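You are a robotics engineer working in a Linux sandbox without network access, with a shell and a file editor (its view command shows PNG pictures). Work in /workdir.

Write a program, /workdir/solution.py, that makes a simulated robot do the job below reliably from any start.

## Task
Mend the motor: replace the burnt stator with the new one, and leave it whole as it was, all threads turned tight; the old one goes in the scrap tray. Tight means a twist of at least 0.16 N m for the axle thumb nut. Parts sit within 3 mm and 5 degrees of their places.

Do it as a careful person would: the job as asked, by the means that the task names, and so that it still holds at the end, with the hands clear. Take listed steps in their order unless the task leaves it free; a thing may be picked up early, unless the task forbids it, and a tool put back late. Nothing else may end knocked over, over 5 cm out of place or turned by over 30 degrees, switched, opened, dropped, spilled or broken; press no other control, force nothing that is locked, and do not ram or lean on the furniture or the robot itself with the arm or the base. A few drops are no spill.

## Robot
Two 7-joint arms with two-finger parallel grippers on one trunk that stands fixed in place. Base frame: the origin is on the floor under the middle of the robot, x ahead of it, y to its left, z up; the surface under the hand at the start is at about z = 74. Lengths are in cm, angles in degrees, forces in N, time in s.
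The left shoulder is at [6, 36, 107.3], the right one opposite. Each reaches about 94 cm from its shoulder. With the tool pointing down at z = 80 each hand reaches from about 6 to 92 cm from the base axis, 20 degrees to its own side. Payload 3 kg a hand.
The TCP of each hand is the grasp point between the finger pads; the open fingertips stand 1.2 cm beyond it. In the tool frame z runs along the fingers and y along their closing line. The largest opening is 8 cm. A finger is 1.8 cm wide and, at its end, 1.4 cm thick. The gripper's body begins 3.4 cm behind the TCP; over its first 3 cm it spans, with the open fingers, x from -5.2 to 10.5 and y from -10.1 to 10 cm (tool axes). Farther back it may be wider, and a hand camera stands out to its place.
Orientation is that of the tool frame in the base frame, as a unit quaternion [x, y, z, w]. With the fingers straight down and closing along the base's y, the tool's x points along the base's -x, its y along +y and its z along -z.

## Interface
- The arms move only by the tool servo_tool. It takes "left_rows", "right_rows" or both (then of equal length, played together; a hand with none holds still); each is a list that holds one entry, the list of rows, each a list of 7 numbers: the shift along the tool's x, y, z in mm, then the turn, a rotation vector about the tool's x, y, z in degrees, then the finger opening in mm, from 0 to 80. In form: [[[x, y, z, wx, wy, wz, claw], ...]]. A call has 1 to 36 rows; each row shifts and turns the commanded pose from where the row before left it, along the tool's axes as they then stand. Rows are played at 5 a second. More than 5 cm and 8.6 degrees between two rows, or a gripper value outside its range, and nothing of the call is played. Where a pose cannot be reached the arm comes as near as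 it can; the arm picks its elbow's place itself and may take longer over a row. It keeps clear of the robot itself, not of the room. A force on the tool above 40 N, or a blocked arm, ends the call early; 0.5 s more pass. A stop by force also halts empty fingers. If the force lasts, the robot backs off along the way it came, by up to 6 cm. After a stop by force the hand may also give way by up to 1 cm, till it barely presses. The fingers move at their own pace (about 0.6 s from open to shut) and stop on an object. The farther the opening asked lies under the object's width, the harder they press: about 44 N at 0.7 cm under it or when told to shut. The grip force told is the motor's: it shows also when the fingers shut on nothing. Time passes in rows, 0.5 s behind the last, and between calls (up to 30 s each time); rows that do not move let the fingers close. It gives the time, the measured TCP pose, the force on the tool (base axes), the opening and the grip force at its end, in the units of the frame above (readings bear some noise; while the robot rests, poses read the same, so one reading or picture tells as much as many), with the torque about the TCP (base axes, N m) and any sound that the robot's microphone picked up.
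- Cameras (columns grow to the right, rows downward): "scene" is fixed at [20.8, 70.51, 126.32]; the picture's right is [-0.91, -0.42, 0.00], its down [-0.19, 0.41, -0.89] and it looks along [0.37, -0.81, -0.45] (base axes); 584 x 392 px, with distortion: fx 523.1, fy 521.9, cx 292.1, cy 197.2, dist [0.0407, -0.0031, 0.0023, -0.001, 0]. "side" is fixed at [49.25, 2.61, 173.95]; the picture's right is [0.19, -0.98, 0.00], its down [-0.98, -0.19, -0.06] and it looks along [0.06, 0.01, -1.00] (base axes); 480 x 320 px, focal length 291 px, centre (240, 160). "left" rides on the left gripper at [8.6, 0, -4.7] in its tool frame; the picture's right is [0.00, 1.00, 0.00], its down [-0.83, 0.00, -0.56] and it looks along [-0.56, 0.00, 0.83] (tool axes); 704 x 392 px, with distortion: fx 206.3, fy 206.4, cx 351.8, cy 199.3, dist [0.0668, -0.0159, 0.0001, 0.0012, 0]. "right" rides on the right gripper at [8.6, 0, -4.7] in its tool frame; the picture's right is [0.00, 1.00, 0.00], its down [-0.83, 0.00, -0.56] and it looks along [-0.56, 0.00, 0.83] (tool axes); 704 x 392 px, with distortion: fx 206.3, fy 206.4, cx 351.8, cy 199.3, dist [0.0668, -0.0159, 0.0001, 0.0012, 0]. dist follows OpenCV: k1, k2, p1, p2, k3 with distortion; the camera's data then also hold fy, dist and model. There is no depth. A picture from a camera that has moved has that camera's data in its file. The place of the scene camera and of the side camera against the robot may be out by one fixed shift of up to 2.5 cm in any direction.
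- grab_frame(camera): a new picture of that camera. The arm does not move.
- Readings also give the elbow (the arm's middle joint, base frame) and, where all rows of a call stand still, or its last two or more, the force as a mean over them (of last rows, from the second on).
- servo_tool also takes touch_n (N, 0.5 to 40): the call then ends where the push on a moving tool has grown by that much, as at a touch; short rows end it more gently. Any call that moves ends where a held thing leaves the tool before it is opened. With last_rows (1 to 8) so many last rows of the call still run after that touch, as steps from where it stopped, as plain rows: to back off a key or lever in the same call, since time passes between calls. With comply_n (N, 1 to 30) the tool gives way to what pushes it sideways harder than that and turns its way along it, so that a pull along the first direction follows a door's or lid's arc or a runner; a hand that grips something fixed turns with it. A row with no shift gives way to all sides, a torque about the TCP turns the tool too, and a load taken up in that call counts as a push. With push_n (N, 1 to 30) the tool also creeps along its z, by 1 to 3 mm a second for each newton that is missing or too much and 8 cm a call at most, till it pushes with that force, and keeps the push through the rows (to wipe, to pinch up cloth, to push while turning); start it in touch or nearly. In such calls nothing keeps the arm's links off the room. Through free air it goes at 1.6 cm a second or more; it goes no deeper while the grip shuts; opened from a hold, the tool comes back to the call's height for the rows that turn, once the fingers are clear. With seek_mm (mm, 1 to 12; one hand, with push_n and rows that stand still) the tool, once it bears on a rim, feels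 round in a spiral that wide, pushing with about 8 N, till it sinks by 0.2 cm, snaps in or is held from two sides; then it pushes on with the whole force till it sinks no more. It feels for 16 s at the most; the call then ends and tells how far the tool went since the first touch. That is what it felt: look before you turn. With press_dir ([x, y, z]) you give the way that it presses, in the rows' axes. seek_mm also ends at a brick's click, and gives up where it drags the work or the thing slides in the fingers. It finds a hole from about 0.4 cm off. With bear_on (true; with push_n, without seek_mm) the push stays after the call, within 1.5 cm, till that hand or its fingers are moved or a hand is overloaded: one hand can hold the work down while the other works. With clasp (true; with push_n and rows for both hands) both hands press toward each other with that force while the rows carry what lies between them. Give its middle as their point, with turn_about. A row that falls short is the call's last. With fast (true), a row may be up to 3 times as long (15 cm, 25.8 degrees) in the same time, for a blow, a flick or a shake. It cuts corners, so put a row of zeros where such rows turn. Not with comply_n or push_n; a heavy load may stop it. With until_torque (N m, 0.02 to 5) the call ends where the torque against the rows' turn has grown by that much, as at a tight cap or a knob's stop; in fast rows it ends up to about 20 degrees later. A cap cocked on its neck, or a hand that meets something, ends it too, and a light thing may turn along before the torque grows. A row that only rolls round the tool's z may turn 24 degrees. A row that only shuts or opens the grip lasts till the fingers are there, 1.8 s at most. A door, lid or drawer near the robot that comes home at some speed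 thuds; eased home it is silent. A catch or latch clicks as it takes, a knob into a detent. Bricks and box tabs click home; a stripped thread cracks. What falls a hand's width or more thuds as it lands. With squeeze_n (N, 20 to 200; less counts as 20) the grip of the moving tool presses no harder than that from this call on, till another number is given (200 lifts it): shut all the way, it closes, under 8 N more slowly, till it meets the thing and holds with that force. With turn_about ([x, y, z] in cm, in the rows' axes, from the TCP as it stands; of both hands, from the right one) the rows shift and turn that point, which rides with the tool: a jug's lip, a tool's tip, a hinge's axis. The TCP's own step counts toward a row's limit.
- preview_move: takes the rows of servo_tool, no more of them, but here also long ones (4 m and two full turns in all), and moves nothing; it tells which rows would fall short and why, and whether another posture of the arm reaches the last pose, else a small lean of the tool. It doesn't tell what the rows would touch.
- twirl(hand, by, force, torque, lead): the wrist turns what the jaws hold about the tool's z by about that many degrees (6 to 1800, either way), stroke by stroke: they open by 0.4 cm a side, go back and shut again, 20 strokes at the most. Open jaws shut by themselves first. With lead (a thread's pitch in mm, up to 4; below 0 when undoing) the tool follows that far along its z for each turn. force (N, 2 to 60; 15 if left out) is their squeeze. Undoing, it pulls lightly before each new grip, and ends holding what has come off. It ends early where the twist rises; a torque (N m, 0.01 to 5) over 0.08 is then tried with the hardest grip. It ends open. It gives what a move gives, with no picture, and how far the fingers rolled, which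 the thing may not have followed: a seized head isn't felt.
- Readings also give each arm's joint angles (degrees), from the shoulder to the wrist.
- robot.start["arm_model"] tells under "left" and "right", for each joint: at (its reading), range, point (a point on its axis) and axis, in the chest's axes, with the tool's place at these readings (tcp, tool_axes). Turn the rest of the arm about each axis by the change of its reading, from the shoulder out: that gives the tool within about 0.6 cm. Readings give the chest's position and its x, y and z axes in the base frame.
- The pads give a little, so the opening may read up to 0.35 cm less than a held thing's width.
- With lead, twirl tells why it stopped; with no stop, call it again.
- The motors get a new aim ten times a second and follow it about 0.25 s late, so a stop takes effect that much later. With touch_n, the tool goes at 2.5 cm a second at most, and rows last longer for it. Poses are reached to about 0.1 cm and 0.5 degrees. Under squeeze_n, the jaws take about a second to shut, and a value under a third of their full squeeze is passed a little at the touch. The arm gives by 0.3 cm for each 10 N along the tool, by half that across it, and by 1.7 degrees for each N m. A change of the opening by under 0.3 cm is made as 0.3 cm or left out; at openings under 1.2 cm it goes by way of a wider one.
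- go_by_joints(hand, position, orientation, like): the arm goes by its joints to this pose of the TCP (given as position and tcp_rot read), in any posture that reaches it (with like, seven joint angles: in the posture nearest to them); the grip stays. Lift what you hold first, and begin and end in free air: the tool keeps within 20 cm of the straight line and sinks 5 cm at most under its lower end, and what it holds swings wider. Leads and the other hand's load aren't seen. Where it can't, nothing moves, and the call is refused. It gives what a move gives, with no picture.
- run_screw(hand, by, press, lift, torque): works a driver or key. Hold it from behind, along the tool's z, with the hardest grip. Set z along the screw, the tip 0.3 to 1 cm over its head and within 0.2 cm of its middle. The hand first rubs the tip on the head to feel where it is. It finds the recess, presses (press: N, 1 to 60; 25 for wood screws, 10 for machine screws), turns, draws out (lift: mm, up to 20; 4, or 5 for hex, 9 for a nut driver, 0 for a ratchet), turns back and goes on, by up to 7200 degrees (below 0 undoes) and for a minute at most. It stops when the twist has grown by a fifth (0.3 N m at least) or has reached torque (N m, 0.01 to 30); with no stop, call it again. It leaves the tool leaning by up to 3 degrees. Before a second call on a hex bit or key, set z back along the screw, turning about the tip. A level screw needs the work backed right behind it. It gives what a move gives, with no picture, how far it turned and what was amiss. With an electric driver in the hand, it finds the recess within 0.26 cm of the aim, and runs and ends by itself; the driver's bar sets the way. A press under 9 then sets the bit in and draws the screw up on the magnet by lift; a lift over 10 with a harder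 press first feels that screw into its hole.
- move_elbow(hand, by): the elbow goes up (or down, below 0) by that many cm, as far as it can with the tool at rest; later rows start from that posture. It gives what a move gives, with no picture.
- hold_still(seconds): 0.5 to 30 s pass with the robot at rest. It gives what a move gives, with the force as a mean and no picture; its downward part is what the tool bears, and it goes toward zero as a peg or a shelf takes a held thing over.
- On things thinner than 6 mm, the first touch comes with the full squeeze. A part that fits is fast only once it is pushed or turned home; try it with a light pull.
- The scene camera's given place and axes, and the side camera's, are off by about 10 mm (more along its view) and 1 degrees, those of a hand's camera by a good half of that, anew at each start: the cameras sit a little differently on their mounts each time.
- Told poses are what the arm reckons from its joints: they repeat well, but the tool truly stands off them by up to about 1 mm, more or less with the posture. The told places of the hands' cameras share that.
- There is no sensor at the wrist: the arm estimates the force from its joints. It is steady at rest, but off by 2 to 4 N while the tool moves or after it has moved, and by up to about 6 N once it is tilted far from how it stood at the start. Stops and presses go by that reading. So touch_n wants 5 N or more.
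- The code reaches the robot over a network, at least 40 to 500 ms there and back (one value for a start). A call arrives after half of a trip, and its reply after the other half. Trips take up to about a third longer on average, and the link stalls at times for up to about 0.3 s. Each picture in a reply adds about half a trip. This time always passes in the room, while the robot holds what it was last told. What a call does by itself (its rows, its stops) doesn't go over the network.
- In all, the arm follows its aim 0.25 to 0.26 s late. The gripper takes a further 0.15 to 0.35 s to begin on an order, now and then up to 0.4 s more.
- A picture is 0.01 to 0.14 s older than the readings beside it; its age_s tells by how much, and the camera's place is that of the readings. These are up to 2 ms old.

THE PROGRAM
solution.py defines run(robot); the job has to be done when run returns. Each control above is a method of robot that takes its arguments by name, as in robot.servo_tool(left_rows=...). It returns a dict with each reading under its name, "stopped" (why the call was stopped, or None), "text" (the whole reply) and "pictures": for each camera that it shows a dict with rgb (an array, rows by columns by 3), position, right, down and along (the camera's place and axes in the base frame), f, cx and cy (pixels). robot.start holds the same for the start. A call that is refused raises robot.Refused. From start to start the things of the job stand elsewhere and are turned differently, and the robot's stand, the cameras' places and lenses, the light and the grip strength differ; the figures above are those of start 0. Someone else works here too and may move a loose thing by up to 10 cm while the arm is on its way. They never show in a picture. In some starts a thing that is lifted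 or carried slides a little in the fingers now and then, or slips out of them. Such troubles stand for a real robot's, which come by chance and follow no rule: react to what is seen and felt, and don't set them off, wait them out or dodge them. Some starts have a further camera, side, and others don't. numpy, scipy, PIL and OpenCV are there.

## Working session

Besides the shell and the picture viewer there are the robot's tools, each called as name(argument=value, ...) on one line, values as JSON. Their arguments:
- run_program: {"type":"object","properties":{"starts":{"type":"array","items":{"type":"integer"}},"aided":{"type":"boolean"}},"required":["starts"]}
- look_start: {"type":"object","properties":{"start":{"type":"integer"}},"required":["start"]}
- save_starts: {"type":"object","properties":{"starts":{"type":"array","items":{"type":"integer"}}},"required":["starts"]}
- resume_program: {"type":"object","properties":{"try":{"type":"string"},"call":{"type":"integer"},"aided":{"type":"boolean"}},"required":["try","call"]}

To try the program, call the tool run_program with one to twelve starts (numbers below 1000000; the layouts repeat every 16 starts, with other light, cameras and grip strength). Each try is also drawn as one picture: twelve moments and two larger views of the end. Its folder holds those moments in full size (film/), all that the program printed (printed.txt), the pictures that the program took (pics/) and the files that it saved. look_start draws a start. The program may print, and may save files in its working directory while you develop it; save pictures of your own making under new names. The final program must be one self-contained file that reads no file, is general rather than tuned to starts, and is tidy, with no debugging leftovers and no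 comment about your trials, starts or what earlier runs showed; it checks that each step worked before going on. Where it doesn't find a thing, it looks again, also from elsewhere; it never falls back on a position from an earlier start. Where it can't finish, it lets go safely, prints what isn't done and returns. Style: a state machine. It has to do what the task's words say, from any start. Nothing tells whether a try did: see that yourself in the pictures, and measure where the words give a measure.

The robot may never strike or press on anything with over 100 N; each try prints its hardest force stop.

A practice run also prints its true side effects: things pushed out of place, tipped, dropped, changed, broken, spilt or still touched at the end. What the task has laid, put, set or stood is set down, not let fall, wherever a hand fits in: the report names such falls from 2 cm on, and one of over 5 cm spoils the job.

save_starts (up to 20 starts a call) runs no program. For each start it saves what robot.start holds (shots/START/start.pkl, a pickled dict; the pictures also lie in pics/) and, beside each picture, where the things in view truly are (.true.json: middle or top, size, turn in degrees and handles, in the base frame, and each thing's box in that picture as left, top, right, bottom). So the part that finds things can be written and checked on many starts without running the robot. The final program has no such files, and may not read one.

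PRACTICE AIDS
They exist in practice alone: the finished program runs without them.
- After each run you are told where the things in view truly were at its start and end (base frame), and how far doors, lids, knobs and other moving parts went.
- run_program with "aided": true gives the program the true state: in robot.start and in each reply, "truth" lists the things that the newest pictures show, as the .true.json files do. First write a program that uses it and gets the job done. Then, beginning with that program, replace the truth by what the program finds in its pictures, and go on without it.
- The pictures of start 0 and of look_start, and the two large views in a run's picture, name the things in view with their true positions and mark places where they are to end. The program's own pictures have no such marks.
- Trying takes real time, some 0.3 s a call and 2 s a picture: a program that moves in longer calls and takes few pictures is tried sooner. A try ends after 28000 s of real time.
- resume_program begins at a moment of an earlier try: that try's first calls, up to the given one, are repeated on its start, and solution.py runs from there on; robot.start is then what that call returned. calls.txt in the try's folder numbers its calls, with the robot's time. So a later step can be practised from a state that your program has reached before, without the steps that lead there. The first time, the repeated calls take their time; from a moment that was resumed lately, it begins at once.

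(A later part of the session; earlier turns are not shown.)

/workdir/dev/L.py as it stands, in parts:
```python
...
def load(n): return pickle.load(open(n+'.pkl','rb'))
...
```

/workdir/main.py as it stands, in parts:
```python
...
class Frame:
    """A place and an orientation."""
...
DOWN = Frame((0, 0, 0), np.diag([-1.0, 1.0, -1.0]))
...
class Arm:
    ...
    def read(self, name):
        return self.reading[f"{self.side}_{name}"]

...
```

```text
      [321] stopped in row 3 (right hand): the torque grew by the amount asked; the commanded pose is now the measured one 
   turn stopped h 7.90 gap 2.53 M [-0.12, 0.12, -0.09]
      [324] the twist at the wrist rose to the torque asked for 
   resists True ['fingers rolled: 1.0']
      [326] the twist at the wrist rose to the torque asked for 
   resists True ['fingers rolled: 1.0']
   spot v329 thumb nut [75.47 -1.04 81.84] y-34.4 T ([75.5, -1.0], 81.9, -79.0, 0)
[329 t607] inspect thumb nut
   tray v332 True [76.74 22.76 73.9 ] y-0.3 T [([77.0, 23.0], -90.0)]
   spot v332 burnt stator [77.19 22.64 74.3 ] y29.7 T ([77.3, 22.8], 74.4, -60.0, 0)
The motor is mended: new stator in, nut tight, burnt stator in the tray.
END calls 334 t 619 cpu 13

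start 8: the program ran to its end; ended at 850 s after 374 calls; force stops 0; side effects: none; picture: runs/011_start8/film.png
truly, at the start (base frame, cm): new stator middle [83.8, -2.7, 74.7], turned -94.0 degrees; brass collar middle [75.5, -1.0, 81.5], turned -90.0 degrees; motor bell middle [75.5, -1.0, 79.9], turned -90.0 degrees; axle thumb nut middle [75.5, -1.0, 82.6], turned -90.0 degrees; burnt stator middle [75.5, -1.0, 79.5], turned -90.0 degrees; scrap tray top [77.0, 23.0, 74.4], turned -90.0 degrees; scrap tray middle [77.0, 23.0, 75.5], turned -90.0 degrees
truly, at the end (base frame, cm): new stator middle [83.8, -2.7, 74.7], turned -94.0 degrees; brass collar middle [63.5, -13.1, 74.4], turned -68.0 degrees; motor bell middle [60.6, -2.8, 76.4], turned 24.0 degrees; axle thumb nut middle [60.0, -2.7, 74.6], turned 161.0 degrees; burnt stator middle [75.5, -1.0, 79.5], turned -90.0 degrees; scrap tray top [77.0, 23.0, 74.4], turned -90.0 degrees
, 180)
   spot v303 bell None T ([60.6, -2.8], 75.3, 24.0, 180)
   spot v305 bell None T ([60.6, -2.8], 75.3, 24.0, 180)
   spot v307 bell None T ([60.6, -2.8], 75.3, 24.0, 180)
   spot v309 bell None T ([60.6, -2.8], 75.3, 24.0, 180)
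   spot v311 bell None T ([60.6, -2.8], 75.3, 24.0, 180)
   spot v313 bell None T ([60.6, -2.8], 75.3, 24.0, 180)
   spot v315 bell None T ([60.6, -2.8], 75.3, 24.0, 180)
Setback in 'find' (bell): the arm fell short of its pose
[316 t713] recover bell
[317 t714] find bell
   spot v319 bell None T ([60.6, -2.8], 75.3, 24.0, 180)
   spot v321 bell None T ([60.6, -2.8], 75.3, 24.0, 180)
   spot v323 bell None T ([60.6, -2.8], 75.3, 24.0, 180)
   spot v325 bell None T ([60.6, -2.8], 75.3, 24.0, 180)
   spot v327 bell None T ([60.6, -2.8], 75.3, 24.0, 180)
   spot v329 bell None T ([60.6, -2.8], 75.3, 24.0, 180)
   spot v331 bell None T ([60.6, -2.8], 75.3, 24.0, 180)
   spot v333 bell None T ([60.6, -2.8], 75.3, 24.0, 180)
Setback in 'find' (bell): the arm fell short of its pose
[334 t755] recover bell
[335 t756] find bell
   spot v337 bell None T ([60.6, -2.8], 75.3, 24.0, 180)
   spot v339 bell None T ([60.6, -2.8], 75.3, 24.0, 180)
   spot v341 bell None T ([60.6, -2.8], 75.3, 24.0, 180)
   spot v343 bell None T ([60.6, -2.8], 75.3, 24.0, 180)
   spot v345 bell None T ([60.6, -2.8], 75.3, 24.0, 180)
   spot v347 bell None T ([60.6, -2.8], 75.3, 24.0, 180)
   spot v349 bell None T ([60.6, -2.8], 75.3, 24.0, 180)
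   spot v351 bell None T ([60.6, -2.8], 75.3, 24.0, 180)
Setback in 'find' (bell): the arm fell short of its pose
[352 t797] recover bell
[353 t798] find bell
   spot v356 bell None T ([60.6, -2.8], 75.3, 24.0, 180)
   spot v358 bell None T ([60.6, -2.8], 75.3, 24.0, 180)
   spot v360 bell None T ([60.6, -2.8], 75.3, 24.0, 180)
   spot v362 bell None T ([60.6, -2.8], 75.3, 24.0, 180)
   spot v364 bell None T ([60.6, -2.8], 75.3, 24.0, 180)
   spot v366 bell None T ([60.6, -2.8], 75.3, 24.0, 180)
   spot v368 bell None T ([60.6, -2.8], 75.3, 24.0, 180)
   spot v370 bell None T ([60.6, -2.8], 75.3, 24.0, 180)
Setback in 'find' (bell): the arm fell short of its pose
[371 t840] recover bell
      [374] stopped in row 17 (right hand): the arm was blocked (forearm on something outside); the commanded pose is now  
Could not tidy up: the hand met something on its way
NOT DONE: new stator not fitted, bell not fitted, collar not fitted, thumb nut not fitted, burnt stator not in the tray, nut not tight
END calls 374 t 849 cpu 34

start 9: the program ran to its end; ended at 654 s after 337 calls; force stops 0; side effects: none; picture: runs/011_start9/film.png
truly, at the start (base frame, cm): new stator middle [58.4, -15.5, 74.7], turned 78.0 degrees; brass collar middle [50.5, -11.0, 81.5], turned -90.0 degrees; motor bell middle [50.5, -11.0, 79.9], turned -90.0 degrees; axle thumb nut middle [50.5, -11.0, 82.6], turned -90.0 degrees; burnt stator middle [50.5, -11.0, 79.5], turned -90.0 degrees; scrap tray top [52.0, 13.0, 74.4], turned -90.0 degrees; scrap tray middle [52.0, 13.0, 75.5], turned -90.0 degrees; leaflet middle [79.7, -10.0, 87.3], turned -103.0 degrees
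truly, at the end (base frame, cm): new stator middle [50.5, -11.0, 79.5], turned -90.0 degrees; brass collar middle [50.5, -11.0, 81.5], turned 168.0 degrees; motor bell middle [50.5, -11.0, 79.9], turned -124.0 degrees; axle thumb nut middle [50.5, -11.0, 82.6], turned -78.0 degrees; burnt stator middle [52.3, 12.9, 75.1], turned -120.0 degrees; scrap tray top [52.0, 13.0, 74.4], turned -90.0 degrees; scrap tray middle [52.0, 13.0, 75.5], turned -90.0 degrees
0.  1.4] -> [-0.08 -0.03  1.4 ] turn 0.0 [ 50.58 -11.1   84.24] y-30.2 T ([50.6, -11.1], 84.3, -120.0, 0) stand d [0.03 0.01] 0.76 yaw -7 gap 1.61
   feel False at [ 50.48 -10.99  82.52] under 7.13 F [1.1, 0.0, 0.9]
   spot v240 collar None T ([50.5, -11.0], 81.1, -120.0, 0)
[240 t431] find collar
   spot v243 collar [ 50.48 -11.05  81.12] y0.0 T ([50.5, -11.0], 81.1, -120.0, 0)
[243 t434] pick thumb nut
   grasp [ 50.48 -29.14  75.39  -0.24   0.  ] 4.52 right
   spot v246 thumb nut [ 50.48 -29.13  73.99] y-112.7 T ([50.5, -29.1], 74.0, 157.0, 0)
[255 t452] fit_on thumb nut
   load v258 True [0.01 0.   1.45] -> [-0.07  0.02  1.5 ] turn 0.0 [ 50.38 -11.04  84.21] y12.0 T ([50.5, -11.1], 84.3, -78.0, 0) stand d [-0.01 -0.02] 0.76 yaw 125 gap 2.52
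   feel False at [ 50.5  -11.07  84.16] under 8.67 F [1.4, 0.2, 0.6]
[263 t465] start_thread thumb nut
   threaded True h 8.58
[267 t471] screw_down thumb nut
      [272] stopped in row 8 (right hand): the torque grew by the amount asked; the commanded pose is now the measured one 
   turn stopped h 8.49 gap 2.54 M [0.18, 0.07, 0.13]
      [275] stopped in row 10 (right hand): the torque grew by the amount asked; the commanded pose is now the measured on 
   turn stopped h 8.44 gap 2.52 M [-0.02, -0.01, -0.02]
      [308]  ['heard: snap']
      [311] stopped in row 8 (right hand): the torque grew by the amount asked; the commanded pose is now the measured one 
   turn stopped h 7.90 gap 2.64 M [0.09, -0.04, 0.17]
   resists False ['fingers rolled: 40.0']
      [319] stopped in row 3 (right hand): the torque grew by the amount asked; the commanded pose is now the measured one 
   turn stopped h 7.90 gap 2.54 M [-0.05, 0.12, 0.53]
   resists False ['fingers rolled: 40.0']
      [324] stopped in row 8 (right hand): the torque grew by the amount asked; the commanded pose is now the measured one 
   turn stopped h 7.90 gap 2.54 M [0.13, 0.06, -0.05]
      [327] the twist at the wrist rose to the torque asked for 
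   resists True ['fingers rolled: 1.0']
      [329] the twist at the wrist rose to the torque asked for 
   resists True ['fingers rolled: 1.0']
   spot v332 thumb nut [ 50.46 -11.06  81.92] y-77.0 T ([50.5, -11.0], 81.9, -78.0, 0)
[332 t642] inspect thumb nut
   tray v335 True [52.02 12.94 73.99] y0.0 T [([52.0, 13.0], -90.0)]
   spot v335 burnt stator [52.23 12.89 74.39] y-30.2 T ([52.3, 12.9], 74.4, -120.0, 0)
The motor is mended: new stator in, nut tight, burnt stator in the tray.
END calls 337 t 654 cpu 14

start 10: the program ran to its end; ended at 722 s after 401 calls; force stops 0; side effects: none; picture: runs/011_start10/film.png
truly, at the start (base frame, cm): new stator middle [66.3, -18.0, 74.7], turned 164.0 degrees; brass collar middle [75.5, 4.0, 81.5], turned -90.0 degrees; motor bell middle [75.5, 4.0, 79.9], turned -90.0 degrees; axle thumb nut middle [75.5, 4.0, 82.6], turned -90.0 degrees; burnt stator middle [75.5, 4.0, 79.5], turned -90.0 degrees; scrap tray top [65.4, 4.5, 74.4], turned 89.0 degrees; scrap tray middle [65.4, 4.5, 75.5], turned 89.0 degrees
truly, at the end (base frame, cm): new stator middle [75.5, 4.0, 79.5], turned -91.0 degrees; brass collar middle [75.5, 4.0, 81.5], turned -130.0 degrees; motor bell middle [75.5, 4.0, 79.9], turned -125.0 degrees; axle thumb nut middle [75.5, 4.0, 82.6], turned 100.0 degrees; burnt stator middle [66.5, 5.0, 75.1], turned -60.0 degrees; scrap tray top [65.4, 4.5, 74.4], turned 89.0 degrees
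 T ([75.5, 3.9], 83.9, -45.0, 0) stand d [ 0.01 -0.  ] 0.58 yaw 7 gap 1.63
[288 t489] park collar
   parking [ 63.52 -10.06  75.33   0.    -0.25] 3.62
   spot v296 collar [ 63.49 -10.1   73.95] y22.4 T ([63.5, -10.1], 74.0, -53.0, 0)
[296 t502] pick collar
   grasp [ 63.49 -10.1   75.35  -0.13   0.  ] 3.62 left
   spot v298 collar [ 63.45 -10.1   73.95] y22.4 T ([63.5, -10.1], 74.0, -53.0, 0)
[304 t512] fit_on collar
   load v307 True [0.01 0.   1.41] -> [-0.09  0.01  1.46] turn 0.0 [75.59  3.93 84.19] y14.9 T ([75.6, 4.0], 84.3, -61.0, 0) stand d [ 0.   -0.02] 0.57 yaw -7 gap 1.68
   feel True at [75.39  3.95 82.47] under 7.06 F [-1.3, -1.0, 3.8]
   spot v312 collar None T ([75.5, 4.0], 81.1, -61.0, 0)
[312 t525] find collar
   spot v315 collar None T ([75.5, 4.0], 81.1, -61.0, 0)
   spot v317 collar None T ([75.5, 4.0], 81.1, -61.0, 0)
   spot v319 collar None T ([75.5, 4.0], 81.1, -61.0, 0)
   spot v321 collar [75.48  3.95 80.99] y0.0 T ([75.5, 4.0], 81.1, -61.0, 0)
[321 t535] pick thumb nut
   grasp [65.44 19.95 75.35 -0.25  0.  ] 4.52 left
   spot v324 thumb nut [65.45 19.94 73.95] y112.2 T ([65.5, 20.0], 74.0, 22.0, 0)
[330 t550] fit_on thumb nut
   load v333 True [-0.    0.    1.42] -> [-0.06 -0.08  1.51] turn 0.0 [75.52  4.   84.19] y-169.7 T ([75.5, 4.0], 84.3, 100.0, 1) stand d [ 0.   -0.01] 0.72 yaw 78 gap 2.53
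   feel True at [75.46  3.94 84.07] under 8.61 F [-2.1, 1.4, 4.2]
[335 t558] start_thread thumb nut
   threaded True h 8.58
[339 t565] screw_down thumb nut
      [365] stopped in row 7 (left hand): the torque grew by the amount asked; the commanded pose is now the measured one 
   turn stopped h 8.18 gap 2.53 M [-0.06, -0.08, 0.06]
   resists False ['fingers rolled: 40.0']
      [379]  ['heard: snap']
      [388] stopped in row 2 (left hand): the torque grew by the amount asked; the commanded pose is now the measured one 
   turn stopped h 7.90 gap 2.58 M [0.01, 0.07, 0.22]
      [391] the twist at the wrist rose to the torque asked for 
   resists True ['fingers rolled: 28.0']
      [393] the twist at the wrist rose to the torque asked for 
   resists True ['fingers rolled: 2.0']
   spot v396 thumb nut [75.45  3.94 81.87] y-130.1 T ([75.5, 4.0], 81.9, 100.0, 0)
[396 t713] inspect thumb nut
   tray v399 True [65.39  4.53 73.95] y-0.7 T [([65.4, 4.5], 89.0)]
   spot v399 burnt stator [66.38  4.96 74.35] y29.9 T ([66.5, 5.0], 74.4, -60.0, 0)
The motor is mended: new stator in, nut tight, burnt stator in the tray.
END calls 401 t 722 cpu 21

start 12: the program ran to its end; ended at 716 s after 377 calls; force stops 0; side effects: none; picture: runs/011_start12/film.png
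truly, at the start (base frame, cm): new stator middle [62.4, -28.9, 74.7], turned -126.0 degrees; brass collar middle [80.5, -11.0, 81.5], turned -90.0 degrees; motor bell middle [80.5, -11.0, 79.9], turned -90.0 degrees; axle thumb nut middle [80.5, -11.0, 82.6], turned -90.0 degrees; burnt stator middle [80.5, -11.0, 79.5], turned -90.0 degrees; scrap tray top [82.0, 13.0, 74.4], turned -90.0 degrees; leaflet middle [96.4, -20.4, 87.3], turned -93.0 degrees; scrap tray middle [82.0, 13.0, 75.5], turned -90.0 degrees
truly, at the end (base frame, cm): new stator middle [80.5, -11.0, 79.5], turned -91.0 degrees; brass collar middle [80.5, -11.0, 81.5], turned 167.0 degrees; motor bell middle [80.5, -11.0, 79.9], turned -127.0 degrees; axle thumb nut middle [80.5, -11.0, 82.6], turned -84.0 degrees; burnt stator middle [80.1, 13.1, 75.1], turned -95.0 degrees; scrap tray top [82.0, 13.0, 74.4], turned -90.0 degrees

[267 t457] pick thumb nut
   grasp [ 66.59 -10.83  75.46   0.03   0.  ] 4.52 right
   spot v270 thumb nut [ 66.57 -10.83  74.06] y67.5 T ([66.5, -10.9], 74.0, 158.0, 0)
[276 t470] fit_on thumb nut
   load v279 True [-0.    0.    1.39] -> [-0.2  -0.03  1.47] turn 0.0 [ 80.51 -10.73  84.18] y-173.6 T ([80.6, -11.0], 84.2, -84.0, 0) stand d [ 0.02 -0.05] 0.76 yaw 119 gap 2.53
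   feel False at [ 80.71 -11.09  84.45] under 8.92 F [-0.9, -0.7, 0.9]
   feel False at [ 80.53 -10.99  84.16] under 8.63 F [-1.9, 0.7, 0.9]
[288 t489] start_thread thumb nut
   threaded True h 8.58
[292 t495] screw_down thumb nut
      [318] stopped in row 8 (right hand): the torque grew by the amount asked; the commanded pose is now the measured one 
   turn stopped h 8.16 gap 2.55 M [0.23, 0.08, -0.12]
   resists False ['fingers rolled: 40.0']
      [332]  ['heard: snap']
      [338] stopped in row 5 (right hand): the torque grew by the amount asked; the commanded pose is now the measured one 
   turn stopped h 7.90 gap 2.62 M [0.09, -0.21, 0.15]
   resists False ['fingers rolled: 40.0']
      [343] stopped in row 3 (right hand): the torque grew by the amount asked; the commanded pose is now the measured one 
   turn stopped h 7.90 gap 2.58 M [-0.05, -0.06, 0.37]
   resists False ['fingers rolled: 40.0']
      [348] stopped in row 4 (right hand): the torque grew by the amount asked; the commanded pose is now the measured one 
   turn stopped h 7.90 gap 2.55 M [-0.13, -0.08, 0.29]
   resists False ['fingers rolled: 40.0']
      [356] stopped in row 4 (right hand): the torque grew by the amount asked; the commanded pose is now the measured one 
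   turn stopped h 7.90 gap 2.56 M [0.16, -0.07, 0.3]
   resists False ['fingers rolled: 40.0']
      [364] stopped in row 6 (right hand): the torque grew by the amount asked; the commanded pose is now the measured one 
   turn stopped h 7.90 gap 2.72 M [-0.05, -0.09, -0.07]
      [367] the twist at the wrist rose to the torque asked for 
   resists True ['fingers rolled: 22.0']
      [369] the twist at the wrist rose to the torque asked for 
   resists True ['fingers rolled: 22.0']
   spot v372 thumb nut [ 80.58 -10.92  82.  ] y171.3 T ([80.5, -11.0], 81.9, -84.0, 0)
[372 t705] inspect thumb nut
   tray v375 True [81.89 13.01 74.06] y0.0 T [([82.0, 13.0], -90.0)]
   spot v375 burnt stator [80.09 13.17 74.46] y-4.9 T ([80.1, 13.1], 74.4, -95.0, 0)
The motor is mended: new stator in, nut tight, burnt stator in the tray.
END calls 377 t 716 cpu 15

start 14: the program ran to its end; ended at 671 s after 361 calls; force stops 0; side effects: none; picture: runs/011_start14/film.png
truly, at the start (base frame, cm): new stator middle [68.3, -17.2, 74.7], turned 171.0 degrees; brass collar middle [75.5, -11.0, 81.5], turned -90.0 degrees; motor bell middle [75.5, -11.0, 79.9], turned -90.0 degrees; axle thumb nut middle [75.5, -11.0, 82.6], turned -90.0 degrees; burnt stator middle [75.5, -11.0, 79.5], turned -90.0 degrees; scrap tray top [77.0, 13.0, 74.4], turned -90.0 degrees; scrap tray middle [77.0, 13.0, 75.5], turned -90.0 degrees
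truly, at the end (base frame, cm): new stator middle [75.5, -11.0, 79.5], turned -90.0 degrees; brass collar middle [75.5, -11.0, 81.5], turned -140.0 degrees; motor bell middle [75.5, -11.0, 79.9], turned -68.0 degrees; axle thumb nut middle [75.5, -11.0, 82.6], turned -83.0 degrees; burnt stator middle [77.3, 12.8, 75.1], turned -61.0 degrees; scrap tray top [77.0, 13.0, 74.4], turned -90.0 degrees
7  1.42] turn 0.0 [ 75.46 -10.9   84.1 ] y14.8 T ([75.5, -11.0], 84.2, -61.0, 1) stand d [0.04 0.01] 0.88 yaw -7 gap 1.68
   feel True at [ 75.5  -10.9   82.42] under 7.09 F [-1.4, 3.5, 8.1]
   spot v258 collar None T ([75.5, -11.0], 81.1, -61.0, 0)
[258 t442] find collar
   spot v261 collar [ 75.44 -10.92  81.09] y0.0 T ([75.5, -11.0], 81.1, -61.0, 0)
[261 t445] pick thumb nut
   grasp [61.45 -6.84 75.31 -0.44  0.  ] 4.52 right
   spot v264 thumb nut [61.52 -6.85 73.91] y-112.9 T ([61.5, -6.9], 74.0, 157.0, 0)
[270 t457] fit_on thumb nut
   load v273 True [-0.01  0.    1.41] -> [-0.15 -0.04  1.51] turn 0.0 [ 75.44 -10.78  84.13] y7.8 T ([75.6, -11.1], 84.3, -82.0, 0) stand d [-0.01  0.01] 0.78 yaw 120 gap 2.52
   feel True at [ 75.44 -10.92  83.98] under 8.56 F [-3.7, 4.8, 0.7]
[277 t469] start_thread thumb nut
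   threaded True h 8.58
[281 t475] screw_down thumb nut
      [289] stopped in row 8 (right hand): the torque grew by the amount asked; the commanded pose is now the measured one 
   turn stopped h 8.41 gap 2.52 M [-0.13, -0.1, -0.06]
      [301] stopped in row 10 (right hand): the torque grew by the amount asked; the commanded pose is now the measured on 
   turn stopped h 8.18 gap 2.52 M [-0.31, -0.12, -0.15]
   resists False ['fingers rolled: 40.0']
      [318]  ['heard: snap']
      [324] stopped in row 5 (right hand): the torque grew by the amount asked; the commanded pose is now the measured one 
   turn stopped h 7.90 gap 2.55 M [-0.49, 0.05, 0.07]
   resists False ['fingers rolled: 40.0']
   spot v342 thumb nut [ 75.46 -10.91  81.83] y54.4 T ([75.5, -11.0], 81.9, -83.0, 0)
Setback in 'screw_down' (thumb nut): it is not tight on its seat
[342 t615] recover thumb nut
[343 t616] screw_down thumb nut
      [348] stopped in row 4 (right hand): the torque grew by the amount asked; the commanded pose is now the measured one 
   turn stopped h 7.92 gap 2.55 M [-0.08, -0.05, -0.2]
      [351] the twist at the wrist rose to the torque asked for 
   resists True ['fingers rolled: 1.0']
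      [353] the twist at the wrist rose to the torque asked for 
   resists True ['fingers rolled: 1.0']
   spot v356 thumb nut [ 75.47 -10.89  81.81] y52.5 T ([75.5, -11.0], 81.9, -83.0, 0)
[356 t659] inspect thumb nut
   tray v359 True [76.81 13.04 73.91] y0.1 T [([77.0, 13.0], -90.0)]
   spot v359 burnt stator [77.11 12.86 74.31] y29.1 T ([77.3, 12.8], 74.4, -61.0, 0)
The motor is mended: new stator in, nut tight, burnt stator in the tray.
END calls 361 t 671 cpu 13
```

```bash
cd /workdir; for s in 1 2 3 4 5 6 7 8 9 10 12 14; do echo "== $s"; grep -E "stand \[|Setback|left the|thud|blocked|park (new|burnt)|find " runs/011_start$s/printed.txt | grep -v "not between the fingers" | uniq | head -9 | cut -c1-190; done
```

```text
== 1
   stand [70.52 -6.05 74.02] y0.1 tray [72.   18.   74.02] y0.0 leaflet [85.9   2.1  74.02] y-8.0 right [-0.09  0.14  0.32  0.26  0.09  0.13] range [-78, 122]
[20 t39] find new stator
      [109] stopped in row 9 (right hand): the held thing left the tool; the commanded pose is now the measured one 
Setback in 'park' (bell): it slipped from the fingers
[110 t211] find bell
      [157] stopped in row 8 (right hand): the held thing left the tool; the commanded pose is now the measured one 
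Setback in 'fit_on' (new stator): it slipped from the fingers
[158 t306] find new stator
[250 t448] find collar
== 2
   stand [ 70.47 -15.97  73.94] y-0.0 tray [72.09  7.83 73.94] y1.4 leaflet [ 92.1  -14.5   73.94] y-2.0 right [ 0.19  0.02  0.02 -0.3  -0.32  0.15] range [-86, 119]
[20 t40] find new stator
== 3
   stand [ 65.51 -10.94  73.99] y0.1 tray [67.23 12.91 73.99] y-0.8 leaflet [ 84.2  -18.    73.99] y-9.0 right [-0.17  0.92  1.06 -0.21  0.38 -0.27] range [-84, 121]
[20 t36] find new stator
[206 t347] find collar
== 4
   stand [ 65.5  -11.01  73.92] y-0.0 tray [67.17 12.8  73.92] y0.7 leaflet [ 75.3  -22.4   73.92] y3.0 right [ 0.17 -0.26  0.43  0.01 -0.46  0.05] range [-84, 121]
[20 t38] find new stator
[208 t372] find collar
== 5
   stand [70.42 -0.99 73.95] y0.0 tray [72.   23.   73.95] y0.0 leaflet [87.3  12.1  73.95] y-9.0 right [-0.32 -0.56 -1.41  0.41  0.14  0.04] range [-76, 124]
[20 t37] find new stator
[223 t382] find collar
Setback in 'screw_down' (thumb nut): it is not tight on its seat
== 6
   stand [75.49 -5.97 73.97] y-0.1 tray [77.15 18.23 73.97] y0.6 leaflet [ 94.6  -17.7   73.97] y5.0 right [ 0.04 -0.42 -0.56 -0.25 -0.39  0.08] range [-83, 122]
[20 t41] find new stator
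[121 t236] park burnt stator
[181 t363] park new stator
[201 t399] park new stator
[220 t430] park new stator
== 7
   stand [75.47 -1.03 73.9 ] y0.0 tray [77.23 22.81 73.9 ] y-0.6 leaflet [93.4 -9.2 73.9] y20.0 right [-0.49 -0.15 -0.22  0.17  0.04 -0.22] range [-77, 123]
[20 t38] find new stator
[243 t412] find collar
== 8
   stand [75.53 -1.09 73.93] y0.1 tray [77.   23.   73.93] y0.0 leaflet [90.2   8.4  73.93] y6.0 right [ 0.29 -0.17  0.34 -0.   -0.19 -0.32] range [-77, 123]
[20 t45] find new stator
      [112] stopped in row 7 (right hand): the held thing left the tool; the commanded pose is now the measured one 
Setback in 'park' (bell): it slipped from the fingers
[113 t245] find bell
Setback in 'find' (bell): the arm fell short of its pose
[132 t287] find bell
Setback in 'find' (bell): the arm fell short of its pose
[151 t330] find bell
== 9
   stand [ 50.47 -11.06  73.99] y-0.1 tray [52.35 12.71 73.99] y-1.3 leaflet [70.8  -7.8  73.99] y-13.0 right [ 0.13  0.23  1.61  0.08 -0.49  0.65] range [-75, 125]
[20 t39] find new stator
Setback in 'park' (thumb nut): something lies under it
[240 t431] find collar
== 10
   stand [75.48  3.94 73.95] y-0.0 tray [65.4   4.49 73.95] y-0.6 leaflet [87.2  -5.6  73.95] y16.0 left [ 0.18 -0.03  0.35  0.25  0.   -0.21] range [-122, 78]
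[20 t38] find new stator
[170 t307] park new stator
[251 t440] find collar
[275 t472] find collar
[312 t525] find collar
== 12
   stand [ 80.59 -10.9   74.06] y-0.0 tray [82.19 13.46 74.06] y0.7 leaflet [ 87.8  -19.8   74.06] y-3.0 right [ 0.31 -0.48 -0.27 -0.14 -0.02  0.07] range [-86, 119]
[20 t39] find new stator
      [82] stopped in row 4 (right hand): the held thing left the tool; the commanded pose is now the measured one 
Setback in 'unscrew' (thumb nut): it slipped from the fingers
[83 t152] find thumb nut
[139 t250] park burnt stator
[260 t450] find collar
== 14
   stand [ 75.45 -10.91  73.91] y0.0 tray [77.22 12.88 73.91] y-0.9 leaflet [ 96.5  -10.7   73.91] y-18.0 right [ 0.08 -0.21 -0.5  -0.26 -0.01  0.4 ] range [-85, 120]
[20 t36] find new stator
[126 t226] park burnt stator
[238 t414] find collar
[258 t442] find collar
Setback in 'screw_down' (thumb nut): it is not tight on its seat
```

```bash
cd /workdir; sed -n '/park bell/,/find bell/p' runs/011_start8/printed.txt | head -12 | cut -c1-170; grep -B12 -m1 "find bell" runs/011_start8/printed.txt | cut -c1-170; for s in 1 2 3 4 5 6 7 9 10 12 14; do echo "== $s"; sed -n '/fit_on bell/,/pick collar/p' runs/011_start$s/printed.txt | grep -E "load|feel|heard|spot" | sed -e 's/turn.*T (/T (/' -e 's/stopped in.*now//' | cut -c1-150; done
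```

```text
[111 t241] park bell
   parking [61.55 10.91 75.63  0.   -0.11] 7.6
      [112] stopped in row 7 (right hand): the held thing left the tool; the commanded pose is now the measured one 
Setback in 'park' (bell): it slipped from the fingers
[112 t243] recover bell
[113 t245] find bell
   grasp [ 75.53  -1.09  82.33 -22.43   0.  ] 3.62 right
[94 t207] park collar
   parking [ 63.49 -13.09  75.3    0.    -0.13] 3.62
   spot v101 collar [ 63.57 -13.15  73.93] y22.3 T ([63.5, -13.1], 74.0, -68.0, 0)
[101 t221] pick bell
   grasp [ 75.53  -1.09  80.38 -14.93   0.  ] 7.6 right
      [111]  ['heard: pop']
[111 t241] park bell
   parking [61.55 10.91 75.63  0.   -0.11] 7.6
      [112] stopped in row 7 (right hand): the held thing left the tool; the commanded pose is now the measured one 
Setback in 'park' (bell): it slipped from the fingers
[112 t243] recover bell
[113 t245] find bell
== 1
   load v192 False [0.03 0.   1.7 ] -> [0.03 0.   1.7 ] T ([70.5, -6.1], 83.8, -61.0, 0) stand d [ 0.04 -0.01] 0.78 yaw 16 gap 5.57
   feel False at [ 54.57 -12.11  76.47] under 0.75 F [-0.1, 1.9, -0.5]
   spot v199 bell [ 54.52 -12.11  74.02] y-17.0 T ([54.5, -12.1], 74.0, -77.0, 0)
   spot v202 bell [ 54.53 -12.12  74.02] y-16.7 T ([54.5, -12.1], 74.0, -77.0, 0)
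   load v214 True [0.04 0.   1.6 ] -> [ 0.1  -0.01  1.55] T ([70.5, -6.0], 84.3, -60.0, 0) stand d [ 0.04 -0.01] 0.81 yaw 15 gap 5.60
   feel False at [70.6  -6.01 83.14] under 7.57 F [-1.8, 2.0, -0.7]
   feel False at [70.81 -5.96 83.35] under 7.78 F [-1.2, 1.1, -0.2]
   feel False at [70.55 -6.06 80.48] under 4.91 F [-1.0, 1.3, 0.4]
   spot v231 bell [70.54 -6.03 78.91] y-4.1 T ([70.5, -6.0], 78.8, -61.0, 0)
== 2
   load v164 True [-0.05  0.    1.7 ] -> [0.04 0.05 1.66] T ([70.5, -16.0], 84.3, -119.0, 1) stand d [-0.    0.02] 0.80 yaw -15 gap 5.59
   feel False at [ 70.42 -16.    83.08] under 7.48 F [0.3, 0.5, -2.5]
   feel False at [ 70.59 -16.03  83.27] under 7.67 F [0.1, -1.0, -2.9]
   feel True at [ 70.38 -15.93  80.48] under 4.88 F [0.7, -0.4, 3.1]
      [179]  ['heard: snap']
   spot v182 bell [ 70.45 -15.96  78.66] y6.0 T ([70.5, -16.0], 78.7, -119.0, 0)
== 3
   load v163 True [0.02 0.   1.74] -> [0.07 0.04 1.71] T ([65.5, -11.0], 84.3, -60.0, 0) stand d [ 0.05 -0.  ] 0.82 yaw 15 gap 5.61
   feel False at [ 65.63 -11.03  83.33] under 7.63 F [-0.8, -1.6, 0.5]
   feel False at [ 65.68 -10.93  83.36] under 7.66 F [-0.2, -0.9, -0.3]
   feel False at [ 65.54 -10.97  80.58] under 4.88 F [-1.4, -1.9, 1.1]
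   spot v181 bell [ 65.52 -10.94  78.88] y58.1 T ([65.5, -11.0], 78.8, -61.0, 0)
== 4
   load v173 True [-0.03  0.    1.69] -> [0.05 0.02 1.63] T ([65.5, -10.9], 84.3, -120.0, 0) stand d [ 0.03 -0.02] 0.79 yaw -15 gap 5.58
   feel False at [ 65.51 -11.06  83.12] under 7.57 F [-0.6, -0.9, 1.5]
   feel False at [ 65.73 -11.09  83.31] under 7.76 F [-1.3, -1.2, 1.4]
   feel True at [ 65.47 -11.02  80.42] under 4.87 F [0.5, -0.4, 5.7]
      [187]   ['heard: snap']
   spot v190 bell [ 65.48 -11.    78.64] y5.4 T ([65.5, -11.0], 78.7, -119.0, 0)
== 5
   load v188 True [-0.02  0.    1.71] -> [0.12 0.03 1.66] T ([70.4, -1.0], 84.3, -60.0, 0) stand d [ 0.04 -0.02] 0.84 yaw 15 gap 5.61
   feel False at [70.52 -1.03 80.49] under 4.88 F [-0.1, 1.6, 2.8]
   spot v198 bell [70.42 -1.01 78.83] y55.5 T ([70.5, -1.0], 78.8, -61.0, 0)
== 6
   load v262 True [-0.02  0.    1.7 ] -> [0.07 0.03 1.68] T ([75.5, -6.0], 84.2, -119.0, 1) stand d [0.01 0.01] 0.91 yaw -15 gap 5.59
   feel False at [75.56 -6.   83.1 ] under 7.45 F [0.1, -1.2, 1.2]
   feel False at [75.66 -6.03 83.29] under 7.64 F [-1.4, -2.0, 1.2]
   feel False at [75.51 -5.98 80.51] under 4.86 F [-1.9, -1.4, 3.4]
   spot v276 bell [75.48 -5.95 78.83] y-57.1 T ([75.5, -6.0], 78.8, -120.0, 0)
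== 7
   load v184 True [0.01 0.   1.68] -> [ 0.08 -0.04  1.62] T ([75.5, -1.0], 84.2, -61.0, 0) stand d [ 0.02 -0.01] 0.84 yaw 15 gap 5.57
   feel False at [75.56 -1.02 83.1 ] under 7.58 F [0.4, 0.1, 0.8]
   feel False at [75.65 -0.91 83.22] under 7.70 F [-0.3, -1.1, 0.0]
   feel True at [75.47 -1.01 80.39] under 4.87 F [1.3, 1.8, 3.5]
   spot v206 bell [75.43 -1.07 78.77] y-5.2 T ([75.5, -1.0], 78.8, -61.0, 0)
== 9
   load v201 True [0.   0.   1.69] -> [ 0.06 -0.06  1.6 ] T ([50.5, -11.1], 84.4, -119.0, 0) stand d [ 0.03 -0.01] 0.81 yaw -15 gap 5.59
   feel False at [ 50.55 -11.01  83.24] under 7.65 F [0.4, -1.0, 1.2]
   feel False at [ 50.64 -11.05  83.32] under 7.73 F [-0.2, -0.6, 1.2]
   feel False at [ 50.49 -11.    80.52] under 4.93 F [0.7, -0.2, 0.8]
   spot v221 bell [ 50.48 -11.02  78.85] y5.1 T ([50.5, -11.0], 78.8, -119.0, 0)
== 10
   load v215 True [0.   0.   1.69] -> [0.08 0.01 1.64] T ([75.5, 4.0], 84.3, -120.0, 0) stand d [ 0.01 -0.01] 0.60 yaw -15 gap 5.59
   feel False at [75.57  3.92 83.23] under 7.64 F [-0.7, -0.9, -0.5]
   feel False at [75.64  3.88 83.29] under 7.70 F [-0.2, -0.8, -0.7]
   feel True at [75.45  3.94 80.47] under 4.88 F [-1.0, -0.8, 4.3]
   spot v232 bell [75.49  3.98 78.8 ] y3.9 T ([75.5, 4.0], 78.8, -119.0, 0)
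== 12
   load v219 True [-0.    0.    1.72] -> [0.06 0.06 1.65] T ([80.5, -10.9], 84.3, -120.0, 0) stand d [ 0.06 -0.01] 0.82 yaw -15 gap 5.60
   feel False at [ 80.65 -10.95  83.32] under 7.61 F [-0.6, -0.1, 0.7]
   feel False at [ 80.87 -11.    83.48] under 7.77 F [-0.5, -0.5, 0.6]
   feel False at [ 80.6  -10.94  80.61] under 4.90 F [-1.2, -0.1, 1.2]
   spot v236 bell [ 80.58 -10.89  78.91] y-55.2 T ([80.5, -11.0], 78.8, -119.0, 0)
== 14
   load v199 True [-0.02  0.    1.68] -> [0.11 0.02 1.64] T ([75.5, -11.0], 84.3, -60.0, 0) stand d [ 0.01 -0.01] 0.86 yaw 15 gap 5.60
   feel False at [ 75.6  -10.91  83.13] under 7.58 F [-1.0, 1.2, 1.8]
   feel False at [ 75.63 -10.87  83.14] under 7.59 F [-0.7, 1.2, 3.1]
   feel True at [ 75.54 -10.93  80.4 ] under 4.85 F [2.3, 2.0, 5.6]
   spot v214 bell [ 75.47 -10.9   78.82] y55.4 T ([75.5, -11.0], 78.8, -61.0, 0)
```

```bash
cd /workdir; echo E; sed -n '/pick new stator/,/pick bell/p' runs/011_start6/printed.txt | cut -c1-170; echo F; grep -B5 -A6 "lies under" runs/011_start9/printed.txt | cut -c1-170; echo 12;  grep -B3 -A12 "left the tool" runs/011_start12/printed.txt | cut -c1-170; echo 1; grep -A5 "left the tool" runs/011_start1/printed.txt | cut -c1-150; sed -n 125,133p runs/011_start8/calls.txt; python3 - <<'E'
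exec(open('dev/L.py').read())
for n in (115,117,119,121,123,125,127,129,130):
    try: d=load('runs/011_start8/v%03d'%n); print(n,d['side'],d['p'],(Frame((0,0,0),Rotation.from_quat(d['q']).as_matrix())@DOWN).yaw)
    except Exception as e: pass
E
```

```text
E
[165 t327] pick new stator
   grasp [ 85.95 -23.48  75.47  -0.22  -7.  ] 6.6 right
   spot v170 new stator [ 85.46 -13.47  73.97] y-63.4 T ([85.5, -13.5], 74.0, 27.0, 0)
[170 t342] pick new stator
   grasp [ 85.46 -13.47  75.57 176.56  16.  ] 6.6 right
   spot v172 new stator [ 85.47 -13.42  73.97] y-63.7 T ([85.5, -13.5], 74.0, 27.0, 0)
[181 t363] park new stator
   parking [ 77.52 -25.97  75.56   0.    15.65] 6.6
   spot v188 new stator [ 77.55 -25.92  73.97] y119.9 T ([77.6, -26.0], 74.0, -150.0, 0)
[188 t379] pick new stator
   grasp [ 77.55 -25.92  75.37  -0.13   0.  ] 6.6 right
   spot v191 new stator [ 77.58 -25.91  73.97] y120.2 T ([77.6, -26.0], 74.0, -150.0, 0)
[198 t394] fit_on new stator
   load v201 False [-0.03  0.    1.4 ] -> [-0.03  0.    1.4 ] turn 0.0 [75.5  -5.95 84.3 ] y-179.8 T ([75.5, -6.0], 84.3, -90.0, 0) stand d [0.01 0.01] 0.83 yaw 60 gap 4.
[201 t399] park new stator
   parking [ 75.47 -25.97  75.37   0.     0.23] 6.6
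   spot v209 new stator [ 75.44 -25.88  73.97] y119.9 T ([75.5, -25.9], 74.0, -150.0, 0)
[209 t414] pick new stator
   grasp [ 75.44 -25.88  75.37  -0.12   0.  ] 6.6 right
   spot v211 new stator [ 75.46 -25.89  73.97] y119.5 T ([75.5, -25.9], 74.0, -150.0, 0)
[217 t425] fit_on new stator
   load v220 False [0.03 0.   1.37] -> [0.03 0.   1.37] turn 0.0 [75.57 -5.96 84.31] y180.0 T ([75.6, -6.0], 84.3, -90.0, 0) stand d [-0.    0.03] 0.83 yaw 60 gap 4.62
[220 t430] park new stator
   parking [ 75.52 -25.97  75.34   0.     0.23] 6.6
   spot v228 new stator [ 75.48 -25.9   73.97] y120.1 T ([75.5, -26.0], 74.0, -150.0, 0)
[228 t445] pick new stator
   grasp [ 75.48 -25.9   75.37 -29.87   0.  ] 6.6 right
   spot v230 new stator [ 75.5  -25.92  73.97] y120.7 T ([75.5, -26.0], 74.0, -150.0, 0)
[237 t459] fit_on new stator
   load v240 True [-0.03  0.    1.34] -> [-0.05  0.04  1.34] turn 0.9 [75.46 -5.86 84.29] y179.3 T ([75.5, -5.9], 84.3, -90.0, 0) stand d [0.03 0.02] 0.78 yaw 30 gap 4.62
   feel True at [75.5  -6.01 80.11] under 4.80 F [-1.4, -2.2, 4.8]
   spot v246 new stator [75.51 -5.98 78.78] y-179.9 T ([75.5, -6.0], 78.8, -90.0, 0)
[246 t474] pick bell
F
[23 t43] unscrew thumb nut
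   threaded False h 8.65
[76 t146] park thumb nut
   parking [ 50.5  -29.06  75.34   0.     0.  ] 4.52
   feel False at [ 50.54 -29.06  76.28] under 0.94 F [1.1, 0.1, -0.2]
Setback in 'park' (thumb nut): something lies under it
[80 t155] recover thumb nut
[81 t158] park thumb nut
   parking [ 50.5  -29.06  75.34   0.     0.  ] 4.52
   feel False at [ 50.51 -29.06  76.27] under 0.93 F [1.1, 0.1, 0.8]
Setback in 'park' (thumb nut): something lies under it
[84 t163] recover thumb nut
[85 t165] park thumb nut
   parking [ 50.5  -29.06  75.34   0.     0.  ] 4.52
   feel False at [ 50.52 -29.08  76.25] under 0.91 F [-0.6, -1.8, 1.4]
Setback in 'park' (thumb nut): something lies under it
[88 t170] recover thumb nut
[89 t172] park thumb nut
   parking [ 50.5  -29.06  75.34   0.     0.  ] 4.52
   feel False at [ 50.53 -29.1   76.23] under 0.89 F [1.7, 1.1, 0.7]
Setback in 'park' (thumb nut): something lies under it
[92 t178] recover thumb nut
[93 t180] park thumb nut
   parking [ 50.5  -29.06  75.34   0.     0.  ] 4.52
   feel False at [ 50.48 -29.04  76.2 ] under 0.86 F [0.1, -0.7, 2.1]
Setback in 'park' (thumb nut): something lies under it
[96 t185] recover thumb nut
[97 t187] park thumb nut
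   parking [ 50.5  -29.06  75.34   0.     0.  ] 4.52
   feel False at [ 50.56 -29.03  76.21] under 0.87 F [0.5, -0.9, 2.3]
Setback in 'park' (thumb nut): something lies under it
[100 t192] recover thumb nut
[101 t194] park thumb nut
   parking [ 50.5  -29.06  75.34   0.     0.  ] 4.52
   feel False at [ 50.54 -29.05  76.2 ] under 0.86 F [1.4, -0.4, 0.8]
Setback in 'park' (thumb nut): something lies under it
[104 t200] recover thumb nut
[105 t202] park thumb nut
   parking [ 50.5  -29.06  75.34   0.     0.  ] 4.52
   feel False at [ 50.49 -29.06  76.17] under 0.83 F [1.0, -1.5, 2.1]
   spot v111 thumb nut [ 50.48 -29.14  73.99] y-112.7 T ([50.5, -29.1], 74.0, 157.0, 0)
[111 t210] pick collar
12
   spot v027 new stator [ 62.51 -28.8   74.06] y144.9 T ([62.4, -28.9], 74.0, -126.0, 0)
[27 t47] unscrew thumb nut
   threaded False h 8.65
      [82] stopped in row 4 (right hand): the held thing left the tool; the commanded pose is now the measured one 
Setback in 'unscrew' (thumb nut): it slipped from the fingers
[82 t151] recover thumb nut
[83 t152] find thumb nut
   spot v086 thumb nut [ 80.58 -10.93  82.75] y0.0 T ([80.5, -11.0], 82.7, -90.0, 0)
[86 t158] unscrew thumb nut
   threaded False h 8.75
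[94 t172] park thumb nut
   parking [ 66.58 -10.9   75.44   0.     0.13] 4.52
   spot v102 thumb nut [ 66.59 -10.83  74.06] y67.5 T ([66.5, -10.9], 74.0, 158.0, 0)
[102 t186] pick collar
   grasp [ 80.59 -10.9   82.46  22.49   0.  ] 3.62 right
[108 t196] park collar
1
      [109] stopped in row 9 (right hand): the held thing left the tool; the commanded pose is now the measured one 
Setback in 'park' (bell): it slipped from the fingers
[109 t209] recover bell
[110 t211] find bell
   spot v113 bell [ 58.47 -24.17  74.02] y-16.8 T ([58.4, -24.1], 74.0, -76.0, 0)
[113 t214] pick burnt stator
--
      [157] stopped in row 8 (right hand): the held thing left the tool; the commanded pose is now the measured one 
Setback in 'fit_on' (new stator): it slipped from the fingers
[157 t304] recover new stator
[158 t306] find new stator
   spot v161 new stator [62.7  -8.75 74.02] y-132.1 T ([62.7, -8.7], 74.0, -43.0, 0)
[161 t309] pick new stator
125 267.3 s servo_tool
126 267.7 s grab_frame
127 274.5 s servo_tool
128 274.9 s grab_frame
129 279.1 s servo_tool
130 279.6 s grab_frame
131 285.6 s servo_tool
132 286.9 s servo_tool
133 288.3 s servo_tool
130 right [ 50.66 -15.51  90.07] -0.00011459155902601188
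```

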